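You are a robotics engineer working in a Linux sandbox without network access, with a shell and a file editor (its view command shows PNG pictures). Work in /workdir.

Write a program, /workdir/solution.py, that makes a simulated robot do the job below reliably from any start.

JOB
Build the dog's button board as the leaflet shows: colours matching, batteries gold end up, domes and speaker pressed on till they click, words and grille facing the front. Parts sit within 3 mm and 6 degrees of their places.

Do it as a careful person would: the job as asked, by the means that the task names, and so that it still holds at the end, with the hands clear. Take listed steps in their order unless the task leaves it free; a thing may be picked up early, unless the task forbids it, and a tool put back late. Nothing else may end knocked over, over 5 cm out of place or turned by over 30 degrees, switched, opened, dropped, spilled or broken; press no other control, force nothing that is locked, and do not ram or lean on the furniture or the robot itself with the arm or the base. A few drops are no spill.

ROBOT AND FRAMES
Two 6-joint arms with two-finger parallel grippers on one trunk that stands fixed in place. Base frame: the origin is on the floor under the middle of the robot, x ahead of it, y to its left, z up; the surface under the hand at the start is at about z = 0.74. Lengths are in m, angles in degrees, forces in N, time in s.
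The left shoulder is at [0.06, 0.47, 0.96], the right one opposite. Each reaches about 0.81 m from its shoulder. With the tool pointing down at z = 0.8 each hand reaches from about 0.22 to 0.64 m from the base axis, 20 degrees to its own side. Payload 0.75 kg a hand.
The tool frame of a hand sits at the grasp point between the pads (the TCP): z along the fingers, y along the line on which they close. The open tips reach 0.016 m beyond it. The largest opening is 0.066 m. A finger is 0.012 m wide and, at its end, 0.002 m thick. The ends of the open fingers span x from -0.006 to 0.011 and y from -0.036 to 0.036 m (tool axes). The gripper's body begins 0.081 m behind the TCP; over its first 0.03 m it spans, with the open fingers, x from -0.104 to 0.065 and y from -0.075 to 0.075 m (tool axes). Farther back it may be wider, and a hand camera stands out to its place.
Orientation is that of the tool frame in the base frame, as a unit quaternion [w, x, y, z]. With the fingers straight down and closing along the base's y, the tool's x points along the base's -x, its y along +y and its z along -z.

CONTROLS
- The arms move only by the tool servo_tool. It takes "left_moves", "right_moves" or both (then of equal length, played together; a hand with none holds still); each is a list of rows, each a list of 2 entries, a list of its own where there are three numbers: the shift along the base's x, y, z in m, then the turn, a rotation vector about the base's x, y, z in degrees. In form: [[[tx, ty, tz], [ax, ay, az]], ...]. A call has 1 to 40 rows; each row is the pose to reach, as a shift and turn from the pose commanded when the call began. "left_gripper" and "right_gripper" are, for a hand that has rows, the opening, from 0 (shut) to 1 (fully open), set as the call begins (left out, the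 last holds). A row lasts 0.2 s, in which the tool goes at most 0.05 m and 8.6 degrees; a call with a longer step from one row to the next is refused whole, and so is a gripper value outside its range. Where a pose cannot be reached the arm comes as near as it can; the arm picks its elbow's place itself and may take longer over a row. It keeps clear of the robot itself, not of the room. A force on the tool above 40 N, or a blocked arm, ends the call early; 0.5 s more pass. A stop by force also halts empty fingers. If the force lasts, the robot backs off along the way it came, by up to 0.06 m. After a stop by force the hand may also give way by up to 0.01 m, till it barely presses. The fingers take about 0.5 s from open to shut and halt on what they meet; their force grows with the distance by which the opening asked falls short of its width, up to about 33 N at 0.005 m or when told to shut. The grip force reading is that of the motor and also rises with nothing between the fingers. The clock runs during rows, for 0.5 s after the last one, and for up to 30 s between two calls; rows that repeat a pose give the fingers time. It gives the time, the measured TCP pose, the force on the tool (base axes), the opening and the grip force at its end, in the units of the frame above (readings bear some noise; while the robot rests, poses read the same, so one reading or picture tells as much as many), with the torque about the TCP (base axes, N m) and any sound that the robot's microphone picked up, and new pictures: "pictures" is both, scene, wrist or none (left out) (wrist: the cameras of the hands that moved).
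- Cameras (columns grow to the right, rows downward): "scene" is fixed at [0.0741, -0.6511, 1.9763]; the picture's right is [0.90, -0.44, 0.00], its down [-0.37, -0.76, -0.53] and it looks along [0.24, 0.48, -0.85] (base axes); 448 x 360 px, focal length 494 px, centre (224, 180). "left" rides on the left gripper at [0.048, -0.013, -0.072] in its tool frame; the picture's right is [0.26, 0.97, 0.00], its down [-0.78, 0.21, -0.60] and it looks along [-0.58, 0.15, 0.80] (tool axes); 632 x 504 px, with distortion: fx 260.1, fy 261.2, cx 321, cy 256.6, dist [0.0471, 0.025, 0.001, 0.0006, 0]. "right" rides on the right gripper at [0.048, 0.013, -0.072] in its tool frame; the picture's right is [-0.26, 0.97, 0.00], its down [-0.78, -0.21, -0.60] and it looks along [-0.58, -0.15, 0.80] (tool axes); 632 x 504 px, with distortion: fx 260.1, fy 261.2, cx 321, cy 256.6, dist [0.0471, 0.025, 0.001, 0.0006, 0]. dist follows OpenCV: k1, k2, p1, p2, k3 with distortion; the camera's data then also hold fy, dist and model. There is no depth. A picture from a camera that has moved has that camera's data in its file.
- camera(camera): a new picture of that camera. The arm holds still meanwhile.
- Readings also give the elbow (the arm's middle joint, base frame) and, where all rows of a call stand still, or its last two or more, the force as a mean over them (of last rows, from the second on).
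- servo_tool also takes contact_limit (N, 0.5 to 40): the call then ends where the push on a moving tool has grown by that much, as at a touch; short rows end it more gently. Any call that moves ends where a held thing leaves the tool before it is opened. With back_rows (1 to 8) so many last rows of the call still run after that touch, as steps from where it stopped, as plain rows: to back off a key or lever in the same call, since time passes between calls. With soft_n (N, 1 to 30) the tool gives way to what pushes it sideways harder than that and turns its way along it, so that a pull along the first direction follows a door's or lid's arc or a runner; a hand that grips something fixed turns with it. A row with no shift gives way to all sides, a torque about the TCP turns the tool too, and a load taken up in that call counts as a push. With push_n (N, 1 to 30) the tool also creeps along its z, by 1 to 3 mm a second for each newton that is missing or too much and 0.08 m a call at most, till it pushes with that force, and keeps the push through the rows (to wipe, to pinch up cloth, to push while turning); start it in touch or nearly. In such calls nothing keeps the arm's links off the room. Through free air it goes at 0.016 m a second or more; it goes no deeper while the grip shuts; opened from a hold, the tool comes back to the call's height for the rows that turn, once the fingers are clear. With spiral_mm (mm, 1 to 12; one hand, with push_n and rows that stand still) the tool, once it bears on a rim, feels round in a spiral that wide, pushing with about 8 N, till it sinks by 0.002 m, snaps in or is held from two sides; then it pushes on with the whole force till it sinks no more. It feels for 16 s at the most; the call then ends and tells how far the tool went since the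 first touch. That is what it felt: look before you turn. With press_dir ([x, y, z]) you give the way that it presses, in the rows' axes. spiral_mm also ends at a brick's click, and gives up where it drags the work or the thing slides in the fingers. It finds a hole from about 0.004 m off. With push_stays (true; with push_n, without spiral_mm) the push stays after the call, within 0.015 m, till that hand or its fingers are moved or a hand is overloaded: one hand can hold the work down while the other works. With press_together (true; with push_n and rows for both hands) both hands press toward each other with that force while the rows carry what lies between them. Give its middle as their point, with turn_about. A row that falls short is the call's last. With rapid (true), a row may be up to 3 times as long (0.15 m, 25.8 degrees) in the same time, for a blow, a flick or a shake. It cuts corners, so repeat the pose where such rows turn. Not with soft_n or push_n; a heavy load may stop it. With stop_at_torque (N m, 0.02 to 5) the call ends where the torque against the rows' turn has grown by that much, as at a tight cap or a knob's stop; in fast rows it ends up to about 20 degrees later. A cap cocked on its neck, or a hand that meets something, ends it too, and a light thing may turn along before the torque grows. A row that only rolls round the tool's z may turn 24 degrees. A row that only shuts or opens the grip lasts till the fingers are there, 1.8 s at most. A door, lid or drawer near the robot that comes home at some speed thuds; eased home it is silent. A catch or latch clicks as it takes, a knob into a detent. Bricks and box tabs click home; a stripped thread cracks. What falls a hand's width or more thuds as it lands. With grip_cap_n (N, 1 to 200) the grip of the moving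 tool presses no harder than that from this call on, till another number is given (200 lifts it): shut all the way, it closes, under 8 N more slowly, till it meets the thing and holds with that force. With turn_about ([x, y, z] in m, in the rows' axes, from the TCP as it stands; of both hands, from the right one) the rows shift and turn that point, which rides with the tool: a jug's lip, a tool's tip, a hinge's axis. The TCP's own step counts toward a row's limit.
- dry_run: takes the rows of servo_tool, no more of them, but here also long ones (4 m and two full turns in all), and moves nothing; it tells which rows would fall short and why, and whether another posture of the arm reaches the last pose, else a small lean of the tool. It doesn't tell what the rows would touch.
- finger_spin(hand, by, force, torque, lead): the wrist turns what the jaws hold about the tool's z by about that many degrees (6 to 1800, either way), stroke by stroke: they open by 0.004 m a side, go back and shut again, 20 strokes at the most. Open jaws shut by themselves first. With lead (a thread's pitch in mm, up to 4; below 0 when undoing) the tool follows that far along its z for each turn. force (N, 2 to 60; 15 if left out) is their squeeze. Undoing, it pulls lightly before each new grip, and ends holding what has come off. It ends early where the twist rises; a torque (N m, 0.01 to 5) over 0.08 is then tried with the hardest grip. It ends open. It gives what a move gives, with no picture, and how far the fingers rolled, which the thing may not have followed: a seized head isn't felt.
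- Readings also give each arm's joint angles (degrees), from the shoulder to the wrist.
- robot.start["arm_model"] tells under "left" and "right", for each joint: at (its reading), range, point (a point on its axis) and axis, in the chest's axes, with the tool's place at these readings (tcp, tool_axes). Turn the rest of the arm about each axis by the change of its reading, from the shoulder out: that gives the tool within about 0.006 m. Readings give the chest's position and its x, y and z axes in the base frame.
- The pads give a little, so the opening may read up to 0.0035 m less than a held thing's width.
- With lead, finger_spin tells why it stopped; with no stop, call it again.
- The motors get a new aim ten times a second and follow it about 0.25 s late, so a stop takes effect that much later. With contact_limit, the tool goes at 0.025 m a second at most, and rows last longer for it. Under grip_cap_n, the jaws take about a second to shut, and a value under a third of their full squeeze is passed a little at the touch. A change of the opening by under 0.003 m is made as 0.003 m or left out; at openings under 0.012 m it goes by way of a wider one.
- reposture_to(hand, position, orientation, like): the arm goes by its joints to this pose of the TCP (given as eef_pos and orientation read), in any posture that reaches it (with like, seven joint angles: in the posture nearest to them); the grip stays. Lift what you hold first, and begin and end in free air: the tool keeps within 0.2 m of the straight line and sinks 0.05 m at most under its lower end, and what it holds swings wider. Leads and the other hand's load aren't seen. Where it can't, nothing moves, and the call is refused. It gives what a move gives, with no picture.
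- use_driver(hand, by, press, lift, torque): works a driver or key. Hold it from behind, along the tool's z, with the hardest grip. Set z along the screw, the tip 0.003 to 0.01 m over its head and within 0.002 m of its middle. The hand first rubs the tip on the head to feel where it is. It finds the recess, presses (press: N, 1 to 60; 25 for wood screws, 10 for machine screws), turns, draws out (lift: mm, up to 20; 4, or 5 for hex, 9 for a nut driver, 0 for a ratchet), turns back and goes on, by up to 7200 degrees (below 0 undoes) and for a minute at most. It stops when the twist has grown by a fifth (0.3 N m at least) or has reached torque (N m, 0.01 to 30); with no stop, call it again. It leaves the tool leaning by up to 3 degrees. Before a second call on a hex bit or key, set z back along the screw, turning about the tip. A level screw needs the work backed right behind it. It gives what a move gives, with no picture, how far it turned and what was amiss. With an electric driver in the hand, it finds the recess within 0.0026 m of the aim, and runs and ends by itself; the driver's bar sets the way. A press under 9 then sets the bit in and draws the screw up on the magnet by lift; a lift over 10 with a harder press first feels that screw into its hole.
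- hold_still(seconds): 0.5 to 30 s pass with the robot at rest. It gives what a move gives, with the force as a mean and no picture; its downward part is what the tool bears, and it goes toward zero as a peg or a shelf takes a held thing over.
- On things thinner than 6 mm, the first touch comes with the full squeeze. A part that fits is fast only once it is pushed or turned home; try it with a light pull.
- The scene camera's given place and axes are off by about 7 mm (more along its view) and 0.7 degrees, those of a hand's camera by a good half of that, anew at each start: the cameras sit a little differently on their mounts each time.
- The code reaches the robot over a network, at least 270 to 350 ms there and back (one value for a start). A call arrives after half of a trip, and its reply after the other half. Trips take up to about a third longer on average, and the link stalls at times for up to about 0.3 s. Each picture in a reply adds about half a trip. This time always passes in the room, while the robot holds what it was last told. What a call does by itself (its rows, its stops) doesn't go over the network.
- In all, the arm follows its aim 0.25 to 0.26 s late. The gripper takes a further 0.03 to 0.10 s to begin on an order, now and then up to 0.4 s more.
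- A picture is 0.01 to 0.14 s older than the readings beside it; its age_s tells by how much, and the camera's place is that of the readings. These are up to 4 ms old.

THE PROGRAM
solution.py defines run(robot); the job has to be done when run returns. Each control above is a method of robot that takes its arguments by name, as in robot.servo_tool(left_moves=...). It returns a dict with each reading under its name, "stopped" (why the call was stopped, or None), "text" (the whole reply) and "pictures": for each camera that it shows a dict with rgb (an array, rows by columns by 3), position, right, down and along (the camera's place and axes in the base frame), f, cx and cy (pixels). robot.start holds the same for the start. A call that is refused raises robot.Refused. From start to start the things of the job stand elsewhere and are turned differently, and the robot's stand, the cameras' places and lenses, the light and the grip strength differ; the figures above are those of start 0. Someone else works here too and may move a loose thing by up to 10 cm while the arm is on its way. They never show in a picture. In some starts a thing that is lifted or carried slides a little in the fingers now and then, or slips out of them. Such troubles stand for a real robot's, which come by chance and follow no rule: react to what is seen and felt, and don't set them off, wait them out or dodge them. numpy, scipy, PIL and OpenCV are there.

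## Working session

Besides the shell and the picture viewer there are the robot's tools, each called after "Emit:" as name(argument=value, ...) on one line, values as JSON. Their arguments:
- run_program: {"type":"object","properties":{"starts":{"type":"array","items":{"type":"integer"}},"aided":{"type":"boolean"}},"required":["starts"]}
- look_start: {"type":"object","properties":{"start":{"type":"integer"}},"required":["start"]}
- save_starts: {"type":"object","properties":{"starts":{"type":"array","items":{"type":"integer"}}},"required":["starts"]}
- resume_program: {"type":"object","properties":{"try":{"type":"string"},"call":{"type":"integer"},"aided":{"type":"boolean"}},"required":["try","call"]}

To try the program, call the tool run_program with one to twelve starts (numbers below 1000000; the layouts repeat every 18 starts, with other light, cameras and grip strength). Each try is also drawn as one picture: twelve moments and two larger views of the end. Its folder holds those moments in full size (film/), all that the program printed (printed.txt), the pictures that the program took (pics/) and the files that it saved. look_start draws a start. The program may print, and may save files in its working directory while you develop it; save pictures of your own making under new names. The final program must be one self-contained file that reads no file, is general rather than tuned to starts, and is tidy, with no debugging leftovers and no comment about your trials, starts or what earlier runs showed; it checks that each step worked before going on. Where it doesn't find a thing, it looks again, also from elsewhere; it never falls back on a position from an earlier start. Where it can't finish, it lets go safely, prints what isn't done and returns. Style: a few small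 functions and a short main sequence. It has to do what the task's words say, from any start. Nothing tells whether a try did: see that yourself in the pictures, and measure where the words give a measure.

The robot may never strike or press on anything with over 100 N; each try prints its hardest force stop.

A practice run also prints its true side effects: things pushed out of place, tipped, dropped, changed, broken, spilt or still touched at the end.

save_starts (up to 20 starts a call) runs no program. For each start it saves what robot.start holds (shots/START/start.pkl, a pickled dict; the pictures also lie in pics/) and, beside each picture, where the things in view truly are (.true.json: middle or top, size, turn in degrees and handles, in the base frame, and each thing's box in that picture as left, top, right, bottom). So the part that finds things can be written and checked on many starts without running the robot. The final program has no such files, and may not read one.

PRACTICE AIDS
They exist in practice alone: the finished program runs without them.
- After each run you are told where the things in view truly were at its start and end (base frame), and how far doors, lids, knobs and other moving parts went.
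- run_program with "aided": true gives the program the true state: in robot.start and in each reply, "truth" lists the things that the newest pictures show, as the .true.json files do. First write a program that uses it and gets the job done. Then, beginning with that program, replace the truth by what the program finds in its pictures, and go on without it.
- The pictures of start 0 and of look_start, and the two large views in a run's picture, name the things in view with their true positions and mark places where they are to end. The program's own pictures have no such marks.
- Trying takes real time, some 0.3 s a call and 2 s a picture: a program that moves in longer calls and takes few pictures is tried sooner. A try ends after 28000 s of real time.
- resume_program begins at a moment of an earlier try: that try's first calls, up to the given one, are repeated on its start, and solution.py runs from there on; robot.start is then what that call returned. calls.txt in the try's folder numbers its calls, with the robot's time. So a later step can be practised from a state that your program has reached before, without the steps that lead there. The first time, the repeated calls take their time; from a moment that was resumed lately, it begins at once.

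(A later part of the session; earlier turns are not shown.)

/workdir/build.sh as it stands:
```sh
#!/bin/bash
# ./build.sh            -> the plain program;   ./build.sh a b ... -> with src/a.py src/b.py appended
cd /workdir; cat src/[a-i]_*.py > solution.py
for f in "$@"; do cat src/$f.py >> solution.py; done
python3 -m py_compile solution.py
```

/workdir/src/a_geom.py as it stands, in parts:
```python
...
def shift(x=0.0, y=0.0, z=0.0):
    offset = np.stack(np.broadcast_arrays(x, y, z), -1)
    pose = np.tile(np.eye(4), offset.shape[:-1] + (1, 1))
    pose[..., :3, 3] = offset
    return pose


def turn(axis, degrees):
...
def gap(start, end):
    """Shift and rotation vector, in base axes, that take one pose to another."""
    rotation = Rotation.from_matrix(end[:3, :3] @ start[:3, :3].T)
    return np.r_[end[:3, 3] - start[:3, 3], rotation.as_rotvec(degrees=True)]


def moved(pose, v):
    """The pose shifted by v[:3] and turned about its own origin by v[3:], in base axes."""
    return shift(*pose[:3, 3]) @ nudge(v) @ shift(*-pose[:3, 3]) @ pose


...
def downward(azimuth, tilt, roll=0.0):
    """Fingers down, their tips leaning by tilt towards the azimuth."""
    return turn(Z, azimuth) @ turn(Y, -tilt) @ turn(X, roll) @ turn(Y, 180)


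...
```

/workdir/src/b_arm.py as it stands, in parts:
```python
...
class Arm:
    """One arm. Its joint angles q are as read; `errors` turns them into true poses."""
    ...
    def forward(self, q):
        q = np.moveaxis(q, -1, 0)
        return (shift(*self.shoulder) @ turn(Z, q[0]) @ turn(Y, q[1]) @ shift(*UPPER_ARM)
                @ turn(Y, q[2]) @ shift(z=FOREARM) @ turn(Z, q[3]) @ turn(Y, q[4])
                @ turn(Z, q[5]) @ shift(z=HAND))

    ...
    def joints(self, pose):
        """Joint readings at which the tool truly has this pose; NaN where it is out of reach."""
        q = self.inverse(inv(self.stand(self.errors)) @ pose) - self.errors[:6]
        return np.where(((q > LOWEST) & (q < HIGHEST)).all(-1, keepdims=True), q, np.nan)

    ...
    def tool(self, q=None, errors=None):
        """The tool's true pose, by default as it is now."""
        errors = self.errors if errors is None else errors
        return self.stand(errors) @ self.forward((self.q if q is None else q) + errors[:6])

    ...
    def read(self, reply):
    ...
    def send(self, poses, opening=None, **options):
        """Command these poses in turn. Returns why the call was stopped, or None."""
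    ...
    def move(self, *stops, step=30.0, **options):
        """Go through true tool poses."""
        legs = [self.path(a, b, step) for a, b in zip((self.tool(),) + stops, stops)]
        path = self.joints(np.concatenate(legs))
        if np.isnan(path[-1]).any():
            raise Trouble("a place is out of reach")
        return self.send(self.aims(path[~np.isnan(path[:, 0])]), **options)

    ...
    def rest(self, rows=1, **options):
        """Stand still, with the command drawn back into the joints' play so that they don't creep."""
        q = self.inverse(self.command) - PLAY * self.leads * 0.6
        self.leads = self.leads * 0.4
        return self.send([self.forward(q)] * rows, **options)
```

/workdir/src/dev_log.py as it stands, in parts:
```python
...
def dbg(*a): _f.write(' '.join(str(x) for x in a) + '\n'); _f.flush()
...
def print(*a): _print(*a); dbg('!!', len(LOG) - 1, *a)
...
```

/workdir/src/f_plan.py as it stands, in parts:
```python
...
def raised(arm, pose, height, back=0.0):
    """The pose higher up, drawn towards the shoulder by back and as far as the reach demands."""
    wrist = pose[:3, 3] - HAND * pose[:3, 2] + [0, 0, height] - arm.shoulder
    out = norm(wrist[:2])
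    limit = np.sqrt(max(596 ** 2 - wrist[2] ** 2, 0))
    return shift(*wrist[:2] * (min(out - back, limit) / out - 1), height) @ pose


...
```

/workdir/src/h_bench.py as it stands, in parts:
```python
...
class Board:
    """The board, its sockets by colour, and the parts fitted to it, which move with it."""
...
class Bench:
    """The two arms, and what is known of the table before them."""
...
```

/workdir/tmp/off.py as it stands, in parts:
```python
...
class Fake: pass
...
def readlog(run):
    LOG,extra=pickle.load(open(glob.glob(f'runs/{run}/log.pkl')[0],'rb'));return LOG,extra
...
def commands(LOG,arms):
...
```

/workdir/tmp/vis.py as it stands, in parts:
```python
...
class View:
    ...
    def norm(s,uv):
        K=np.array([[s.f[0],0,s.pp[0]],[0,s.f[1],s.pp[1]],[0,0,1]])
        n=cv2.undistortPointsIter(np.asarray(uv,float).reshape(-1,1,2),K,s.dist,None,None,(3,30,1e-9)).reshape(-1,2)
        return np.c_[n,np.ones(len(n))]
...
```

```bash
cd /workdir; sed -n '68,140p' runs/013_start1/dbg.txt
```

```text
 0.20 dq -0.05  0.09  0.02  0.12 -0.07 -0.10 late  0.02 c-q  0.01 -0.08 -0.40 -0.18  0.15  0.02
 0.20 dq  0.03  0.42 -0.11 -0.05  0.16 -0.06 late  0.01 c-q -0.02 -0.30 -0.29 -0.13 -0.01  0.08
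 0.20 dq  0.01  0.04 -0.00  0.00 -0.04  0.01 late  0.02 c-q -0.03 -0.14 -0.29 -0.13  0.02  0.07
joint 5 500 70
 0.20 dq  0.00 -0.04  0.18 -0.00 -0.13  0.00 late -0.12 c-q  0.11 -0.97 -0.34 -0.18  0.21  0.26
 0.20 dq  0.00 -0.01  0.05 -0.05  0.06  0.02 late -0.06 c-q  0.11 -0.97 -0.39 -0.13  0.35  0.25
 0.20 dq  0.00  0.05  0.13  0.02  0.08 -0.01 late  0.02 c-q  0.10 -1.01 -0.52 -0.16  0.47  0.25
 0.20 dq  0.02  0.10 -0.19 -0.02  0.46 -0.01 late  0.17 c-q  0.08 -1.11 -0.33 -0.14  0.21  0.26
 0.20 dq -0.00 -0.08  0.16  0.07  0.06 -0.03 late  0.03 c-q  0.08 -1.03 -0.49 -0.21  0.34  0.29
-0.20 dq  0.07  0.09 -0.17 -0.18  0.15  0.13 late  0.13 c-q  0.02 -1.12 -0.32 -0.03 -0.01  0.16
-0.20 dq -0.00 -0.04 -0.20 -0.00  0.24 -0.00 late -0.09 c-q  0.02 -1.08 -0.12 -0.03 -0.45  0.16
-0.20 dq  0.01  0.15 -0.26  0.03  0.01  0.11 late -0.10 c-q  0.01 -1.23  0.14 -0.06 -0.66  0.05
-0.20 dq -0.05 -0.01  0.05  0.18 -0.10 -0.11 late  0.03 c-q  0.06 -1.22  0.09 -0.24 -0.75  0.17
-0.20 dq  0.01 -0.10  0.46 -0.07 -1.13 -0.04 late -0.17 c-q  0.06 -1.11 -0.37 -0.17  0.18  0.21
-0.20 dq  0.00  0.03 -0.00 -0.05  0.07  0.02 late -0.05 c-q  0.06 -1.15 -0.37 -0.12 -0.09  0.19
-0.20 dq -0.01 -0.02 -0.04  0.05 -0.05 -0.03 late  0.07 c-q  0.07 -1.12 -0.33 -0.17 -0.25  0.22
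 0.50 dq  0.00  0.10 -0.21 -0.02  0.47  0.01 late  0.00 c-q  0.06 -1.22 -0.12 -0.15 -0.21  0.21
 0.50 dq  0.06  0.05 -0.01 -0.06  0.07  0.08 late  0.14 c-q  0.00 -1.27 -0.12 -0.08  0.22  0.12
-0.50 dq -0.00 -0.14  0.29 -0.16 -0.07  0.01 late -0.21 c-q  0.01 -1.13 -0.41  0.07 -0.21  0.11
-0.50 dq -0.01  0.06 -0.12  0.04 -0.31 -0.13 late  0.02 c-q  0.02 -1.19 -0.29  0.04 -0.40  0.25
joint 1 500 70
 0.10 dq -0.00 -0.01  0.05  0.15 -0.12  0.10 late  0.01 c-q  0.12 -1.18 -0.35 -0.11 -0.28  0.15
 0.10 dq  0.08 -0.08  0.18 -0.08 -0.23 -0.04 late  0.05 c-q  0.14 -1.10 -0.52 -0.04 -0.05  0.19
 0.10 dq  0.18  0.16 -0.38 -0.12  0.31  0.37 late  0.01 c-q  0.06 -1.26 -0.14  0.08 -0.36 -0.18
 0.10 dq  0.03  0.02 -0.05  0.04 -0.07  0.01 late  0.01 c-q  0.13 -1.28 -0.09  0.05 -0.29 -0.19
 0.10 dq  0.16 -0.04  0.09  0.12 -0.11  0.12 late  0.01 c-q  0.07 -1.24 -0.18 -0.07 -0.18 -0.31
-0.10 dq  0.01  0.01  0.01 -0.00 -0.03  0.02 late  0.01 c-q -0.05 -1.25 -0.20 -0.07 -0.15 -0.33
-0.10 dq -0.02  0.02 -0.02  0.01 -0.00 -0.03 late -0.01 c-q -0.12 -1.27 -0.18 -0.08 -0.15 -0.30
-0.10 dq -0.12  0.00  0.06  0.03 -0.06 -0.13 late -0.01 c-q -0.10 -1.27 -0.23 -0.11 -0.09 -0.17
-0.10 dq -0.10 -0.08  0.16  0.03 -0.08 -0.11 late -0.01 c-q -0.10 -1.19 -0.40 -0.14 -0.00 -0.06
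-0.10 dq -0.06  0.02  0.01 -0.15  0.03 -0.01 late -0.01 c-q -0.14 -1.21 -0.41  0.01 -0.04 -0.05
-0.10 dq -0.11  0.02 -0.10  0.03  0.08 -0.12 late -0.01 c-q -0.12 -1.24 -0.31 -0.03 -0.12  0.08
-0.10 dq -0.09  0.05 -0.00  0.03 -0.05 -0.10 late -0.01 c-q -0.13 -1.29 -0.31 -0.05 -0.06  0.18
joint 4 500 70
 0.30 dq  0.02  0.04 -0.01 -0.06 -0.03  0.41 late -0.00 c-q -0.16 -1.32 -0.30  0.31 -0.04 -0.23
 0.30 dq -0.09 -0.11  0.21  0.53 -0.04 -0.17 late  0.00 c-q -0.07 -1.22 -0.51  0.07  0.00 -0.06
 0.30 dq  0.00 -0.02  0.09  0.00 -0.07 -0.00 late  0.00 c-q -0.07 -1.20 -0.60  0.37  0.07 -0.06
 0.30 dq  0.02  0.10 -0.05  0.55 -0.10 -0.02 late -0.05 c-q -0.09 -1.30 -0.55  0.13  0.18 -0.04
-0.30 dq  0.01 -0.18  0.34 -0.27 -0.13 -0.00 late -0.08 c-q -0.10 -1.11 -0.89  0.10  0.31 -0.04
-0.30 dq -0.02  0.06 -0.20  0.01  0.15 -0.02 late  0.01 c-q -0.08 -1.17 -0.69 -0.21  0.16 -0.01
-0.30 dq -0.02  0.01 -0.09 -0.18  0.15  0.15 late  0.01 c-q -0.05 -1.18 -0.59 -0.33  0.01 -0.16
-0.30 dq -0.01  0.03 -0.21 -0.49  0.12 -0.09 late -0.08 c-q -0.05 -1.21 -0.38 -0.14 -0.11 -0.07
-0.30 dq -0.02  0.15 -0.34 -0.16  0.25  0.04 late  0.00 c-q -0.03 -1.37 -0.05 -0.28 -0.35 -0.11
joint 3 500 70
 0.20 dq -0.01 -0.02  0.10  0.00 -0.08 -0.02 late  0.09 c-q -0.02 -1.35  0.06 -0.29 -0.28 -0.09
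 0.20 dq -0.00 -0.09  0.72 -0.20 -0.46 -0.04 late  0.03 c-q -0.01 -1.25 -0.46 -0.09  0.18 -0.05
 0.20 dq  0.01  0.06 -0.06 -0.04  0.11 -0.02 late  0.08 c-q -0.02 -1.31 -0.20 -0.05  0.06 -0.03
 0.20 dq  0.02 -0.08  0.15  0.02  0.19  0.01 late  0.00 c-q -0.04 -1.23 -0.15 -0.07 -0.12 -0.05
 0.20 dq -0.01 -0.03  0.12  0.00 -0.09 -0.01 late  0.08 c-q -0.03 -1.20 -0.07 -0.07 -0.03 -0.04
 0.20 dq -0.01  0.09 -0.04 -0.04  0.06  0.00 late  0.08 c-q -0.02 -1.28  0.16 -0.03 -0.09 -0.04
 0.20 dq -0.02 -0.04  0.42  0.09  0.02  0.06 late  0.12 c-q -0.00 -1.24 -0.06 -0.11 -0.12 -0.10
-0.20 dq -0.01  0.02 -0.03  0.00  0.01 -0.01 late -0.07 c-q  0.01 -1.26 -0.23 -0.12 -0.13 -0.09
-0.20 dq -0.01 -0.05 -0.01  0.00  0.06 -0.01 late  0.08 c-q  0.01 -1.21 -0.42 -0.12 -0.19 -0.08
-0.20 dq  0.01  0.10 -0.23 -0.01 -0.13 -0.10 late  0.08 c-q  0.01 -1.31 -0.39 -0.11 -0.05  0.02
-0.20 dq -0.02 -0.03 -0.03  0.05 -0.05 -0.04 late -0.15 c-q  0.03 -1.28 -0.56 -0.16 -0.01  0.06
-0.20 dq  0.02  0.04 -0.69 -0.03  0.39  0.03 late -0.16 c-q  0.01 -1.33 -0.07 -0.13 -0.40  0.03
-0.20 dq  0.01 -0.02 -0.02  0.02 -0.07  0.15 late -0.04 c-q -0.00 -1.31 -0.25 -0.15 -0.32 -0.13
-0.20 dq -0.04 -0.03  0.08  0.08 -0.51 -0.07 late  0.02 c-q  0.04 -1.27 -0.54 -0.23  0.19 -0.06
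-0.20 dq  0.01  0.03 -0.13 -0.00  0.10  0.01 late -0.12 c-q  0.04 -1.30 -0.60 -0.23  0.09 -0.06
-0.20 dq  0.04  0.07 -0.75 -0.08  0.53  0.07 late -0.14 c-q -0.00 -1.37 -0.05 -0.14 -0.45 -0.13
-0.20 dq  0.02 -0.06  0.28 -0.21 -0.68  0.03 late -0.02 c-q -0.02 -1.31 -0.53  0.07  0.23 -0.16
-0.20 dq -0.01  0.09 -0.28  0.20  0.39 -0.12 late -0.12 c-q -0.01 -1.40 -0.45 -0.13 -0.16 -0.03
joint 2 500 70
 0.20 dq  0.02 -0.05  0.10 -0.08 -0.20  0.05 late  0.01 c-q -0.03 -1.15 -0.55 -0.05  0.03 -0.08
 0.20 dq -0.01 -0.04  0.06 -0.12 -0.08  0.07 late  0.03 c-q -0.02 -0.91 -0.61  0.07  0.11 -0.16
 0.20 dq  0.01 -0.00 -0.01 -0.00  0.02  0.02 late -0.04 c-q -0.04 -0.71 -0.60  0.07  0.09 -0.17
 0.20 dq  0.03  0.10 -0.12 -0.03  0.14 -0.11 late  0.07 c-q -0.07 -0.60 -0.48  0.11 -0.04 -0.07
 0.20 dq -0.02 -0.01  0.27  0.23 -0.17  0.01 late  0.03 c-q -0.05 -0.40 -0.75 -0.12  0.13 -0.08
 0.20 dq -0.01  0.03  0.05  0.00 -0.08 -0.02 late  0.02 c-q -0.03 -0.22 -0.80 -0.12  0.21 -0.06
 0.20 dq -0.01  0.20 -0.19 -0.07  0.09  0.16 late  0.09 c-q -0.03 -0.22 -0.60 -0.06  0.12 -0.22
 0.20 dq -0.00  0.13  0.07 -0.07  0.02 -0.13 late -0.01 c-q -0.02 -0.15 -0.68  0.01  0.10 -0.10
 0.20 dq  0.02  0.07 -0.01 -0.05  0.05  0.04 late  0.07 c-q -0.05 -0.02 -0.66  0.07  0.05 -0.14
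 0.20 dq  0.02  0.46 -0.04 -0.04 -0.06  0.14 late  0.04 c-q -0.07 -0.28 -0.62  0.11  0.11 -0.28
```

```bash
cd /workdir; cat > tmp/t23.py <<'E'
exec(open('tmp/off.py').read())
LOG,_=readlog('013_start1');r=Fake();r.start=LOG[0][2];arms=[Arm(r,s) for s in('left','right')]
np.set_printoptions(precision=2,formatter={'float':lambda v:f'{v:7.2f}'})
D=[]
for k,n,kw,o,a,cmd,q0 in commands(LOG,arms):
    if a.side!='left': continue
    J=np.array(o['left_joint angles']);J=np.array([-J[0],J[1],J[3],-J[4],J[5],-J[6]]);D.append(J-a.q)
    if 140<k<200 and k%2: print(k,J,'J-q',J-a.q,o['left_eef_pos'],o['left_orientation'],o['left_elbow'])
print(np.std(D[140:260],0))
E
python3 tmp/t23.py
```

```text
141 [ -42.40   43.50   59.10    0.20   62.90   -0.50] J-q [   0.02    0.17   -0.16   -0.01    0.11    0.04] [0.498, 0.0707, 0.8784] [0.119, 0.355, 0.926, -0.045] [0.244, 0.3022, 1.1368]
143 [ -42.40   43.50   59.30    0.20   63.00   -0.50] J-q [   0.02    0.17   -0.21   -0.03    0.21    0.05] [0.4972, 0.0715, 0.8769] [0.117, 0.355, 0.926, -0.044] [0.244, 0.3022, 1.1368]
145 [ -42.40   43.50   59.30    0.20   63.20   -0.50] J-q [   0.01    0.12   -0.11   -0.06    0.10    0.09] [0.4968, 0.0721, 0.8767] [0.115, 0.355, 0.927, -0.043] [0.244, 0.3022, 1.1368]
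147 [ -42.40   43.50   59.20    0.20   63.50   -0.50] J-q [  -0.00    0.14   -0.29   -0.08    0.20    0.09] [0.4962, 0.0729, 0.8763] [0.113, 0.355, 0.927, -0.042] [0.244, 0.3022, 1.1368]
149 [ -42.40   43.50   59.20    0.20   63.50   -0.50] J-q [  -0.02    0.11   -0.21   -0.08    0.15    0.07] [0.4964, 0.0729, 0.8764] [0.113, 0.355, 0.927, -0.042] [0.245, 0.3018, 1.1371]
151 [ -42.30   43.50   59.00    0.20   63.80   -0.50] J-q [   0.01    0.05   -0.06    0.15   -0.01   -0.09] [0.4964, 0.073, 0.8775] [0.111, 0.355, 0.927, -0.043] [0.2448, 0.3019, 1.1359]
153 [ -42.30   43.60   58.80    0.30   63.70   -0.50] J-q [   0.05    0.01    0.06    0.03   -0.13    0.03] [0.4975, 0.0724, 0.878] [0.113, 0.355, 0.927, -0.042] [0.2448, 0.3019, 1.1359]
155 [ -42.40   43.60   58.90    0.30   63.60   -0.50] J-q [  -0.03    0.08   -0.03   -0.01    0.00   -0.04] [0.4974, 0.0723, 0.8777] [0.114, 0.356, 0.927, -0.042] [0.2448, 0.3019, 1.1359]
157 [ -42.40   43.60   59.00    0.30   62.70   -0.50] J-q [  -0.00    0.08   -0.13   -0.07    0.04    0.07] [0.499, 0.0707, 0.8773] [0.12, 0.355, 0.926, -0.044] [0.2448, 0.3019, 1.1359]
159 [ -42.40   43.60   59.10    0.30   62.70   -0.50] J-q [  -0.04    0.10   -0.17    0.11    0.09   -0.03] [0.4986, 0.0709, 0.8768] [0.119, 0.355, 0.926, -0.045] [0.2448, 0.3019, 1.1359]
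161 [ -42.40   43.60   59.10    0.30   62.70   -0.50] J-q [  -0.02    0.18   -0.30    0.06    0.25    0.01] [0.4986, 0.0708, 0.8769] [0.12, 0.355, 0.926, -0.045] [0.2451, 0.301, 1.1359]
163 [ -42.40   43.60   59.00    0.30   63.00   -0.50] J-q [  -0.03    0.03   -0.08    0.08    0.01   -0.01] [0.4982, 0.0712, 0.8769] [0.117, 0.355, 0.926, -0.044] [0.2451, 0.301, 1.1359]
165 [ -42.40   43.60   59.00    0.30   63.00   -0.50] J-q [  -0.04    0.08   -0.19    0.08    0.08   -0.01] [0.4981, 0.0714, 0.8767] [0.117, 0.355, 0.926, -0.044] [0.2451, 0.301, 1.1359]
167 [ -42.30   43.60   59.10   -0.00   63.20   -0.40] J-q [  -0.00    0.05   -0.08    0.05    0.01   -0.03] [0.4973, 0.0719, 0.8763] [0.114, 0.355, 0.927, -0.045] [0.245, 0.3019, 1.1361]
169 [ -42.30   43.60   59.10   -0.00   62.80   -0.40] J-q [   0.03    0.09   -0.18   -0.04    0.14    0.14] [0.4983, 0.0709, 0.8765] [0.118, 0.354, 0.927, -0.046] [0.245, 0.3019, 1.1361]
171 [ -42.30   43.70   59.10    0.10   62.70   -0.40] J-q [   0.04    0.17   -0.16   -0.08    0.11    0.05] [0.4988, 0.071, 0.8765] [0.119, 0.355, 0.926, -0.045] [0.245, 0.3019, 1.1361]
173 [ -42.30   43.70   59.10    0.10   62.60   -0.40] J-q [  -0.01    0.17   -0.18   -0.09    0.02    0.15] [0.4991, 0.0714, 0.8764] [0.119, 0.354, 0.927, -0.045] [0.245, 0.3019, 1.1361]
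175 [ -42.10   43.70   59.10    0.10   62.60   -0.20] J-q [  -0.02    0.12   -0.09    0.11    0.03   -0.07] [0.5004, 0.0723, 0.8765] [0.119, 0.355, 0.926, -0.046] [0.2459, 0.3019, 1.1361]
177 [ -42.10   43.70   59.00    0.10   62.60   -0.20] J-q [  -0.05    0.07   -0.02    0.12   -0.08   -0.10] [0.5008, 0.0723, 0.8768] [0.119, 0.355, 0.926, -0.046] [0.2459, 0.3019, 1.1361]
179 [ -41.90   43.70   59.00    0.10   62.60    0.10] J-q [  -0.01    0.13   -0.14   -0.05    0.15    0.09] [0.5025, 0.0737, 0.8769] [0.121, 0.355, 0.926, -0.045] [0.2461, 0.3029, 1.1359]
181 [ -41.90   43.70   59.00    0.10   62.60    0.10] J-q [  -0.03    0.10   -0.12   -0.04    0.15    0.07] [0.5027, 0.0738, 0.8768] [0.121, 0.355, 0.926, -0.045] [0.2461, 0.3029, 1.1359]
183 [ -41.90   43.70   59.00    0.10   62.50    0.10] J-q [  -0.02    0.11   -0.17   -0.04    0.09    0.08] [0.5026, 0.0738, 0.8766] [0.121, 0.355, 0.926, -0.045] [0.2461, 0.3029, 1.1359]
185 [ -42.00   43.70   59.00    0.10   62.50   -0.00] J-q [  -0.00    0.08   -0.15   -0.08    0.11    0.11] [0.5019, 0.0729, 0.8764] [0.121, 0.355, 0.926, -0.045] [0.2461, 0.3029, 1.1359]
187 [ -42.10   43.70   59.00    0.10   62.50   -0.10] J-q [  -0.01    0.17   -0.34   -0.11    0.20    0.11] [0.501, 0.0725, 0.8763] [0.121, 0.355, 0.926, -0.045] [0.2459, 0.3021, 1.1359]
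189 [ -42.20   43.70   59.10    0.10   62.50   -0.20] J-q [  -0.04    0.12   -0.20    0.02    0.15    0.15] [0.5002, 0.0717, 0.876] [0.12, 0.354, 0.926, -0.046] [0.2459, 0.3021, 1.1359]
191 [ -42.30   43.70   59.10    0.10   62.50   -0.40] J-q [  -0.02    0.14   -0.21    0.01    0.14   -0.04] [0.4994, 0.0709, 0.8761] [0.12, 0.355, 0.926, -0.046] [0.2449, 0.3018, 1.136]
193 [ -42.40   43.70   59.10    0.20   62.50   -0.50] J-q [  -0.04    0.05   -0.08    0.08    0.10   -0.05] [0.4991, 0.0701, 0.8759] [0.12, 0.355, 0.926, -0.046] [0.2451, 0.3012, 1.1361]
195 [ -42.40   43.70   59.20    0.20   62.30   -0.10] J-q [  -0.04   -0.01    0.06    0.13   -0.09   -0.03] [0.4991, 0.0699, 0.8756] [0.12, 0.358, 0.925, -0.046] [0.2451, 0.3012, 1.1361]
197 [ -42.40   43.70   59.20    0.50   62.40   -0.10] J-q [   0.03    0.16   -0.30   -0.10    0.14    0.12] [0.499, 0.0712, 0.8753] [0.121, 0.359, 0.925, -0.042] [0.2451, 0.3012, 1.1361]
199 [ -42.40   43.70   59.30    0.50   62.40   -0.10] J-q [   0.04    0.14   -0.18   -0.10    0.14    0.12] [0.499, 0.0711, 0.8752] [0.121, 0.359, 0.925, -0.042] [0.2451, 0.3012, 1.1361]
[   0.03    0.05    0.10    0.07    0.09    0.07]
```

```bash
cd /workdir; cat > src/x4.py <<'E'
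def _inc(a,P,settle,n=1,lead=0):
    d=gap(a.tool(),P)[:3];end=shift(*d)@a.command
    if lead:
        step=(a.joints(shift(*d)@a.tool())-a.q);old=a.leads.copy();new=np.clip(old+step/0.08,-1,1)
        extra=(new-old)*np.array(lead);a.leads=new
        end=shift(*gap(a.forward(a.q),a.forward(a.q+extra))[:3])@end
    a.send([moved(a.command,gap(a.command,end)*(k+1)/n) for k in range(n)]+[end]*settle)
def _run(robot):
    b=Bench(robot);a=b.arms[0];rng=np.random.default_rng(0);R={}
    cases=[(x,y,az,t) for x,y,az,t in ((440,210,-33,0),(440,55,-47,0),(520,210,-30,0),(520,60,-40,15),(545,60,-40,10),(440,130,0,30),(500,130,-10,-10),(460,100,-60,25),(560,130,-35,0),(500,210,20,20))]
    for name in 'ABCDE':
        for x,y,az,tilt in cases:
            P=shift(x+rng.normal()*4,y+rng.normal()*4,795)@downward(az,tilt)
            a.trim=np.zeros(6);a.move(shift(420+rng.normal()*40,250+rng.normal()*60,900)@downward(-30,0),shift(z=45)@raised(a,P,0),raised(a,P,32),step=40);a.rest()
            P=shift(*rng.normal(size=2),0)@P;out=[]
            for i,h in enumerate((22,15,9,4,-1)):
                G=shift(z=h)@P
                if name=='A': a._creep(G)
                elif i==0: a.move(G,step=6)
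                elif name=='B': _inc(a,G,0)
                elif name=='C': _inc(a,G,2,2)
                elif name=='D': _inc(a,G,2,2,[0.1,0,0,0,0,0])
                elif name=='E': _inc(a,G,2,2,[0.1,0,0.2,0,0,0])
                g=gap(G,a.tool());g[:3]=turn(Z,-a.q[0])[:3,:3]@g[:3];out.append(np.r_[g[:3],norm(g[3:])])
            R.setdefault(name,[]).append(out);dbg(name,int(a.q[2]),*out)
    for n,v in R.items(): dbg('RMS',n,*np.sqrt((np.array(v)**2).mean(0)).round(2).tolist())
    b.things=[];b.board=Board(np.eye(4),{})
def _c(self,pose):
    self.trim = self.trim + np.clip(self.wanted - self.q, -1.5, 1.5)
    return self.move(pose, step=6)
Arm._creep=_c
E
./build.sh dev_log x4
```

```text
(no output)
```

Emit:
run_program(starts=[1], aided=true)

```text
start 1: the program crashed; ended at 47 s after 32 calls; force stops 0; side effects: none; picture: runs/014_start1/film.png
truly, at the start (base frame, m): button board middle [0.499, 0.133, 0.749], turned -90.0 degrees; red button base middle [0.59, 0.305, 0.75], turned -83.0 degrees; short battery middle [0.343, 0.296, 0.753], turned 146.0 degrees; yellow button base middle [0.462, 0.328, 0.75], turned 111.0 degrees; short battery middle [0.308, 0.132, 0.753], turned 49.0 degrees; blue button base middle [0.588, 0.39, 0.75], turned 15.0 degrees; short battery middle [0.35, 0.351, 0.753], turned 110.0 degrees; green button base middle [0.489, 0.445, 0.75], turned 135.0 degrees; short battery middle [0.31, -0.016, 0.753], turned 26.0 degrees; orange button base middle [0.579, 0.48, 0.75], turned -161.0 degrees; short battery middle [0.329, -0.166, 0.753], turned 156.0 degrees; purple button base middle [0.379, 0.443, 0.75], turned -1.0 degrees; short battery middle [0.323, 0.093, 0.753], turned 145.0 degrees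; red dome middle [0.431, -0.131, 0.751], turned -79.0 degrees; yellow dome middle [0.605, -0.167, 0.751], turned -88.0 degrees; blue dome middle [0.428, -0.047, 0.751], turned -88.0 degrees
truly, at the end (base frame, m): button board middle [0.499, 0.133, 0.749], turned -90.0 degrees; red button base middle [0.59, 0.305, 0.75], turned -83.0 degrees; short battery middle [0.343, 0.296, 0.753], turned 146.0 degrees; yellow button base middle [0.462, 0.328, 0.75], turned 111.0 degrees; short battery middle [0.308, 0.132, 0.753], turned 49.0 degrees; blue button base middle [0.588, 0.39, 0.75], turned 15.0 degrees; short battery middle [0.35, 0.351, 0.753], turned 110.0 degrees; green button base middle [0.489, 0.445, 0.75], turned 135.0 degrees; short battery middle [0.31, -0.016, 0.753], turned 26.0 degrees; orange button base middle [0.579, 0.48, 0.75], turned -161.0 degrees; short battery middle [0.329, -0.166, 0.753], turned 156.0 degrees; purple button base middle [0.379, 0.443, 0.75], turned -1.0 degrees; short battery middle [0.323, 0.093, 0.753], turned 145.0 degrees; red dome middle [0.431, -0.131, 0.751], turned -79.0 degrees; yellow dome middle [0.605, -0.167, 0.751], turned -88.0 degrees; blue dome middle [0.428, -0.047, 0.751], turned -88.0 degrees
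CRASH Traceback (most recent call last):
  File "solution.py", line 1386, in run
    try: _run(Spy(robot))
         ~~~~^^^^^^^^^^^^
  File "solution.py", line 1409, in _run
    if name=='A': a._creep(G)
                  ~~~~~~~~^^^
  File "solution.py", line 1421, in _c
    return self.move(pose, step=6)
           ~~~~~~~~~^^^^^^^^^^^^^^
  File "solution.py", line 223, in move
    raise Trouble("a place is out of reach")
<run_path>.Trouble: a place is out of reach

Traceback (most recent call last):
  File "solution.py", line 1389, in run
    b = _B[0]; STATES.append(_state(b))
                             ~~~~~~^^^
  File "solution.py", line 1345, in _state
    things=[dict(t.__dict__) for t in b.things], board=b.board.pose, sockets=b.board.sockets, leaflet=b.leaflet)
                                                       ^^^^^^^
AttributeError: 'Bench' object has no attribute 'board'
```

```bash
cd /workdir; grep -E '^(RMS|C|E)' runs/014_start1/dbg.txt
```

```text
(no output)
```

```bash
cd /workdir; python3 - <<'E'
s=open('src/x4.py').read()
s=s.replace("            a.trim=np.zeros(6);a.move(shift(420","            if not a.joints(shift(z=26)@P)[2]>33: continue\n            a.trim=np.zeros(6);a.move(shift(420").replace("(545,60,-40,10)","(520,60,-40,10)").replace("(560,130,-35,0)","(530,130,-35,0)").replace("(500,130,-10,-10)","(470,150,-30,-10)")
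s=s.replace("a=b.arms[0];","a=b.arms[0];b.board=Board(np.eye(4),{});")
open('src/x4.py','w').write(s)
E
./build.sh dev_log x4
```

```text
(no output)
```

Emit:
run_program(starts=[1], aided=true)

```text
start 1: the program ran to its end; ended at 579 s after 352 calls; force stops 0; side effects: none; picture: runs/015_start1/film.png
truly, at the start (base frame, m): button board middle [0.499, 0.133, 0.749], turned -90.0 degrees; red button base middle [0.59, 0.305, 0.75], turned -83.0 degrees; short battery middle [0.343, 0.296, 0.753], turned 146.0 degrees; yellow button base middle [0.462, 0.328, 0.75], turned 111.0 degrees; short battery middle [0.308, 0.132, 0.753], turned 49.0 degrees; blue button base middle [0.588, 0.39, 0.75], turned 15.0 degrees; short battery middle [0.35, 0.351, 0.753], turned 110.0 degrees; green button base middle [0.489, 0.445, 0.75], turned 135.0 degrees; short battery middle [0.31, -0.016, 0.753], turned 26.0 degrees; orange button base middle [0.579, 0.48, 0.75], turned -161.0 degrees; short battery middle [0.329, -0.166, 0.753], turned 156.0 degrees; purple button base middle [0.379, 0.443, 0.75], turned -1.0 degrees; short battery middle [0.323, 0.093, 0.753], turned 145.0 degrees; red dome middle [0.431, -0.131, 0.751], turned -79.0 degrees; yellow dome middle [0.605, -0.167, 0.751], turned -88.0 degrees; blue dome middle [0.428, -0.047, 0.751], turned -88.0 degrees
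truly, at the end (base frame, m): button board middle [0.499, 0.133, 0.749], turned -90.0 degrees; red button base middle [0.59, 0.305, 0.75], turned -83.0 degrees; short battery middle [0.343, 0.296, 0.753], turned 146.0 degrees; yellow button base middle [0.462, 0.328, 0.75], turned 111.0 degrees; short battery middle [0.308, 0.132, 0.753], turned 49.0 degrees; blue button base middle [0.588, 0.39, 0.75], turned 15.0 degrees; short battery middle [0.35, 0.351, 0.753], turned 110.0 degrees; green button base middle [0.489, 0.445, 0.75], turned 135.0 degrees; short battery middle [0.31, -0.016, 0.753], turned 26.0 degrees; orange button base middle [0.579, 0.48, 0.75], turned -161.0 degrees; short battery middle [0.329, -0.166, 0.753], turned 156.0 degrees; purple button base middle [0.379, 0.443, 0.75], turned -1.0 degrees; short battery middle [0.323, 0.093, 0.753], turned 145.0 degrees; red dome middle [0.431, -0.131, 0.751], turned -79.0 degrees; yellow dome middle [0.605, -0.167, 0.751], turned -88.0 degrees; blue dome middle [0.428, -0.047, 0.751], turned -88.0 degrees
fitted [0, 0, 0, 0] calls 353
```

```bash
cd /workdir; grep -E '^(RMS|C|E)' runs/015_start1/dbg.txt
```

```text
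C 90 [-1.9  0.1 -0.1  0.2] [-2.1  0.  -1.7  0.5] [-2.7  0.  -2.9  0.9] [ 0.5 -0.  -0.   0.8] [1.3 0.  1.4 0.7]
C 56 [-0.9  0.7  0.7  0.5] [-0.5 -0.3 -1.9  0.6] [-0.4 -0.5  0.   0.6] [-0.3 -0.8 -1.3  0.4] [-0.4 -0.8  0.6  0.4]
C 69 [-2.9 -1.3 -0.4  0.5] [-0.1  0.3 -1.3  0.6] [1.8 0.5 0.8 0.3] [2.4 0.7 3.1 0.2] [1.1 0.7 0.8 0.3]
C 57 [-2.  -1.3 -0.8  0.4] [-1.3  0.3 -1.1  0.6] [0.1 0.8 0.3 0.6] [1.4 0.8 1.3 0.4] [3.2 0.6 3.7 0.3]
C 44 [-0.2  0.6  2.8  0.2] [ 0.6 -0.2  3.7  0.4] [ 0.7 -0.6  4.   0.6] [-0.4 -0.7  1.8  0.9] [ 0.8 -0.6  4.7  1.1]
C 97 [-2.7 -0.  -2.   0.6] [-0.3 -0.2 -0.4  0.6] [ 1.1 -0.   1.   0.5] [ 2.7 -0.3  2.2  0.1] [ 1.  -0.1  1.9  0.4]
C 57 [-1.2 -0.5 -1.6  0.5] [-1.5 -0.5 -1.8  0.7] [0.2 0.2 0.2 0.6] [1.6 0.4 2.4 0.3] [1.5 0.5 1.  0.1]
C 90 [-1.4 -1.8  0.9  0.3] [-0.3 -0.2 -0.5  0.1] [ 0.   0.5 -0.5  0.2] [0.8 0.6 1.  0.2] [ 1.5  0.8 -0.1  0.2]
C 39 [-2.6 -0.5 -3.4  0.7] [-0.5 -0.5 -1.3  0.5] [-0.6 -0.5  1.6  0.8] [-0.2 -0.1 -0.5  0.8] [1.2 0.4 2.7 0.3]
C 88 [-1.8 -0.6 -0.9  0.6] [-2.3 -0.5 -1.7  0.9] [ 0.8 -0.6  0.1  0.9] [4.  0.2 3.9 0.2] [1.3 0.1 1.  0.2]
E 90 [-3.9 -2.4 -2.1  0.8] [-0.   0.5 -0.6  0.8] [2.9 0.6 2.2 0. ] [0.9 0.7 0.1 0.1] [-0.2  0.4  0.1  0. ]
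E 57 [-1.  -0.9 -0.3  0.2] [-2.  -0.7 -2.1  0.9] [-0.3 -0.5  0.6  0.8] [1.9 1.2 0.4 0.4] [ 0.3  0.3 -1.4  0.3]
E 67 [-2.2 -1.7 -2.1  0.8] [-0.6 -0.1 -0.8  1. ] [ 0.8 -0.1  1.3  0.7] [0.1 0.5 0.2 0.3] [-0.1  0.6  1.   0.2]
E 58 [-1.2 -0.3  0.3  0.2] [-2.3 -0.1 -2.3  0.8] [ 0.4 -0.3 -0.3  0.7] [ 2.3 -0.5  2.2  0.2] [-0.   0.5  0.4  0.2]
E 43 [-1.5 -0.9 -0.   0.4] [-0.2 -0.8 -2.3  0.8] [0.9 0.2 3.2 0.4] [-0.8  0.4 -1.4  0.4] [ 0.8  0.5 -1.1  0.7]
E 95 [-0.5 -1.5  0.8  0.4] [-0.6 -0.3 -2.1  0.5] [-2.1  0.4 -1.3  1.1] [-0.5  0.6 -0.1  1.1] [0.6 0.1 1.1 1.1]
E 56 [-0.3 -1.9 -2.   0.3] [-0.7 -0.4  0.8  0.1] [-1.5  0.9 -0.2  0.4] [ 0.6  1.  -0.6  0.5] [ 0.7 -0.3 -0.   0.2]
E 90 [-2.4  0.1 -0.5  0.7] [-0.4 -0.2 -0.6  0.9] [ 0.3 -0.5 -0.3  0.8] [ 1.9 -0.8  1.9  0.1] [-0.5  0.  -0.6  0.2]
E 45 [-0.5 -1.1 -0.3  0.2] [-1.1  0.9 -0.7  0.4] [ 0.   0.9 -1.6  0.5] [-0.4 -0.6 -0.3  0.5] [-0.8 -0.8  1.8  0.6]
E 90 [-1.4 -1.9  0.3  0.2] [-2.4 -0.4 -2.6  1. ] [-0.2  0.5 -0.3  1. ] [0.6 0.6 0.7 0.9] [2.2 0.8 1.3 0.4]
RMS A [1.33, 0.6, 1.54, 0.36] [1.7, 0.63, 1.37, 0.41] [0.58, 0.62, 1.38, 0.33] [1.06, 0.67, 1.65, 0.39] [1.21, 0.26, 1.03, 0.38]
RMS B [1.96, 0.71, 1.27, 0.44] [2.17, 0.29, 2.01, 0.75] [1.13, 0.33, 1.3, 0.79] [0.73, 0.47, 1.06, 0.84] [1.7, 0.56, 2.08, 0.67]
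RMS C [1.93, 0.9, 1.7, 0.46] [1.2, 0.35, 1.77, 0.58] [1.16, 0.48, 1.7, 0.66] [1.86, 0.53, 2.08, 0.51] [1.5, 0.53, 2.27, 0.49]
RMS D [2.23, 1.33, 1.36, 0.49] [1.82, 0.76, 1.99, 0.72] [1.73, 0.62, 1.67, 0.8] [1.37, 0.54, 1.2, 0.84] [1.43, 0.49, 2.15, 0.67]
RMS E [1.81, 1.46, 1.19, 0.48] [1.32, 0.5, 1.69, 0.78] [1.3, 0.56, 1.47, 0.7] [1.24, 0.75, 1.08, 0.54] [0.87, 0.5, 1.04, 0.5]
```

```bash
cd /workdir; cat > src/x4.py <<'E'
def _rep(a,q):
    pose=a.forward(q);quaternion = np.roll(Rotation.from_matrix(pose[:3, :3]).as_quat(), 1)
    a.read(a.robot.reposture_to(hand=a.side, position=list(pose[:3, 3] / 1000), orientation=list(quaternion),like=list(a.reply[a.side + "_joint angles"])));a.command=pose
def _run(robot):
    b=Bench(robot);a=b.arms[0];b.board=Board(np.eye(4),{});rng=np.random.default_rng(0);R={}
    cases=[(440,210,-33,0),(440,55,-47,0),(520,210,-30,0),(520,60,-40,15),(520,60,-40,10),(440,130,0,30),(470,150,-30,-10),(460,100,-60,25),(530,130,-35,0),(500,210,20,20)]
    f=lambda v:' '.join(f'{x:5.2f}' for x in v)
    for name in 'FG':
        for x,y,az,tilt in cases:
            P=shift(x+rng.normal()*4,y+rng.normal()*4,795)@downward(az,tilt)
            if not a.joints(shift(z=26)@P)[2]>33: continue
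            a.trim=np.zeros(6);a.move(shift(420+rng.normal()*40,250+rng.normal()*60,900)@downward(-30,0),shift(z=45)@raised(a,P,0),raised(a,P,32),step=40);a.rest()
            dbg(name,a.joints(P),'per step',f(a.joints(shift(z=-6)@P)-a.joints(P)))
            for i,h in enumerate((22,16,10,4,-2)):
                G=shift(z=h)@P;q=a.joints(G)+[0,-0.15,0,0,0,0];t0=a.reply['clock']
                if name=='F': _rep(a,q)
                else:
                    C=a.forward(q);a.send([moved(a.command,gap(a.command,C)/2)@turn(Z,1.5),C@turn(Z,-1.5),C,C])
                g=gap(G,a.tool());g[:3]=turn(Z,-a.q[0])[:3,:3]@g[:3];dbg('  ',f(q-a.q),'|',f(g[:3]),'|',round(a.reply['clock']-t0,1))
    b.things=[]
E
./build.sh dev_log x4
```

```text
(no output)
```

Emit:
run_program(starts=[1], aided=true)

```text
start 1: the program ran to its end; ended at 231 s after 142 calls; force stops 0; side effects: none; picture: runs/016_start1/film.png
truly, at the start (base frame, m): button board middle [0.499, 0.133, 0.749], turned -90.0 degrees; red button base middle [0.59, 0.305, 0.75], turned -83.0 degrees; short battery middle [0.343, 0.296, 0.753], turned 146.0 degrees; yellow button base middle [0.462, 0.328, 0.75], turned 111.0 degrees; short battery middle [0.308, 0.132, 0.753], turned 49.0 degrees; blue button base middle [0.588, 0.39, 0.75], turned 15.0 degrees; short battery middle [0.35, 0.351, 0.753], turned 110.0 degrees; green button base middle [0.489, 0.445, 0.75], turned 135.0 degrees; short battery middle [0.31, -0.016, 0.753], turned 26.0 degrees; orange button base middle [0.579, 0.48, 0.75], turned -161.0 degrees; short battery middle [0.329, -0.166, 0.753], turned 156.0 degrees; purple button base middle [0.379, 0.443, 0.75], turned -1.0 degrees; short battery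 middle [0.323, 0.093, 0.753], turned 145.0 degrees; red dome middle [0.431, -0.131, 0.751], turned -79.0 degrees; yellow dome middle [0.605, -0.167, 0.751], turned -88.0 degrees; blue dome middle [0.428, -0.047, 0.751], turned -88.0 degrees
truly, at the end (base frame, m): button board middle [0.499, 0.133, 0.749], turned -90.0 degrees; red button base middle [0.59, 0.305, 0.75], turned -83.0 degrees; short battery middle [0.343, 0.296, 0.753], turned 146.0 degrees; yellow button base middle [0.462, 0.328, 0.75], turned 111.0 degrees; short battery middle [0.308, 0.132, 0.753], turned 49.0 degrees; blue button base middle [0.588, 0.39, 0.75], turned 15.0 degrees; short battery middle [0.35, 0.351, 0.753], turned 110.0 degrees; green button base middle [0.489, 0.445, 0.75], turned 135.0 degrees; short battery middle [0.31, -0.016, 0.753], turned 26.0 degrees; orange button base middle [0.579, 0.48, 0.75], turned -161.0 degrees; short battery middle [0.329, -0.166, 0.753], turned 156.0 degrees; purple button base middle [0.379, 0.443, 0.75], turned -1.0 degrees; short battery middle [0.323, 0.093, 0.753], turned 145.0 degrees; red dome middle [0.431, -0.131, 0.751], turned -79.0 degrees; yellow dome middle [0.605, -0.167, 0.751], turned -88.0 degrees; blue dome middle [0.428, -0.047, 0.751], turned -88.0 degrees
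fitted [0, 0, 0, 0] calls 143
```

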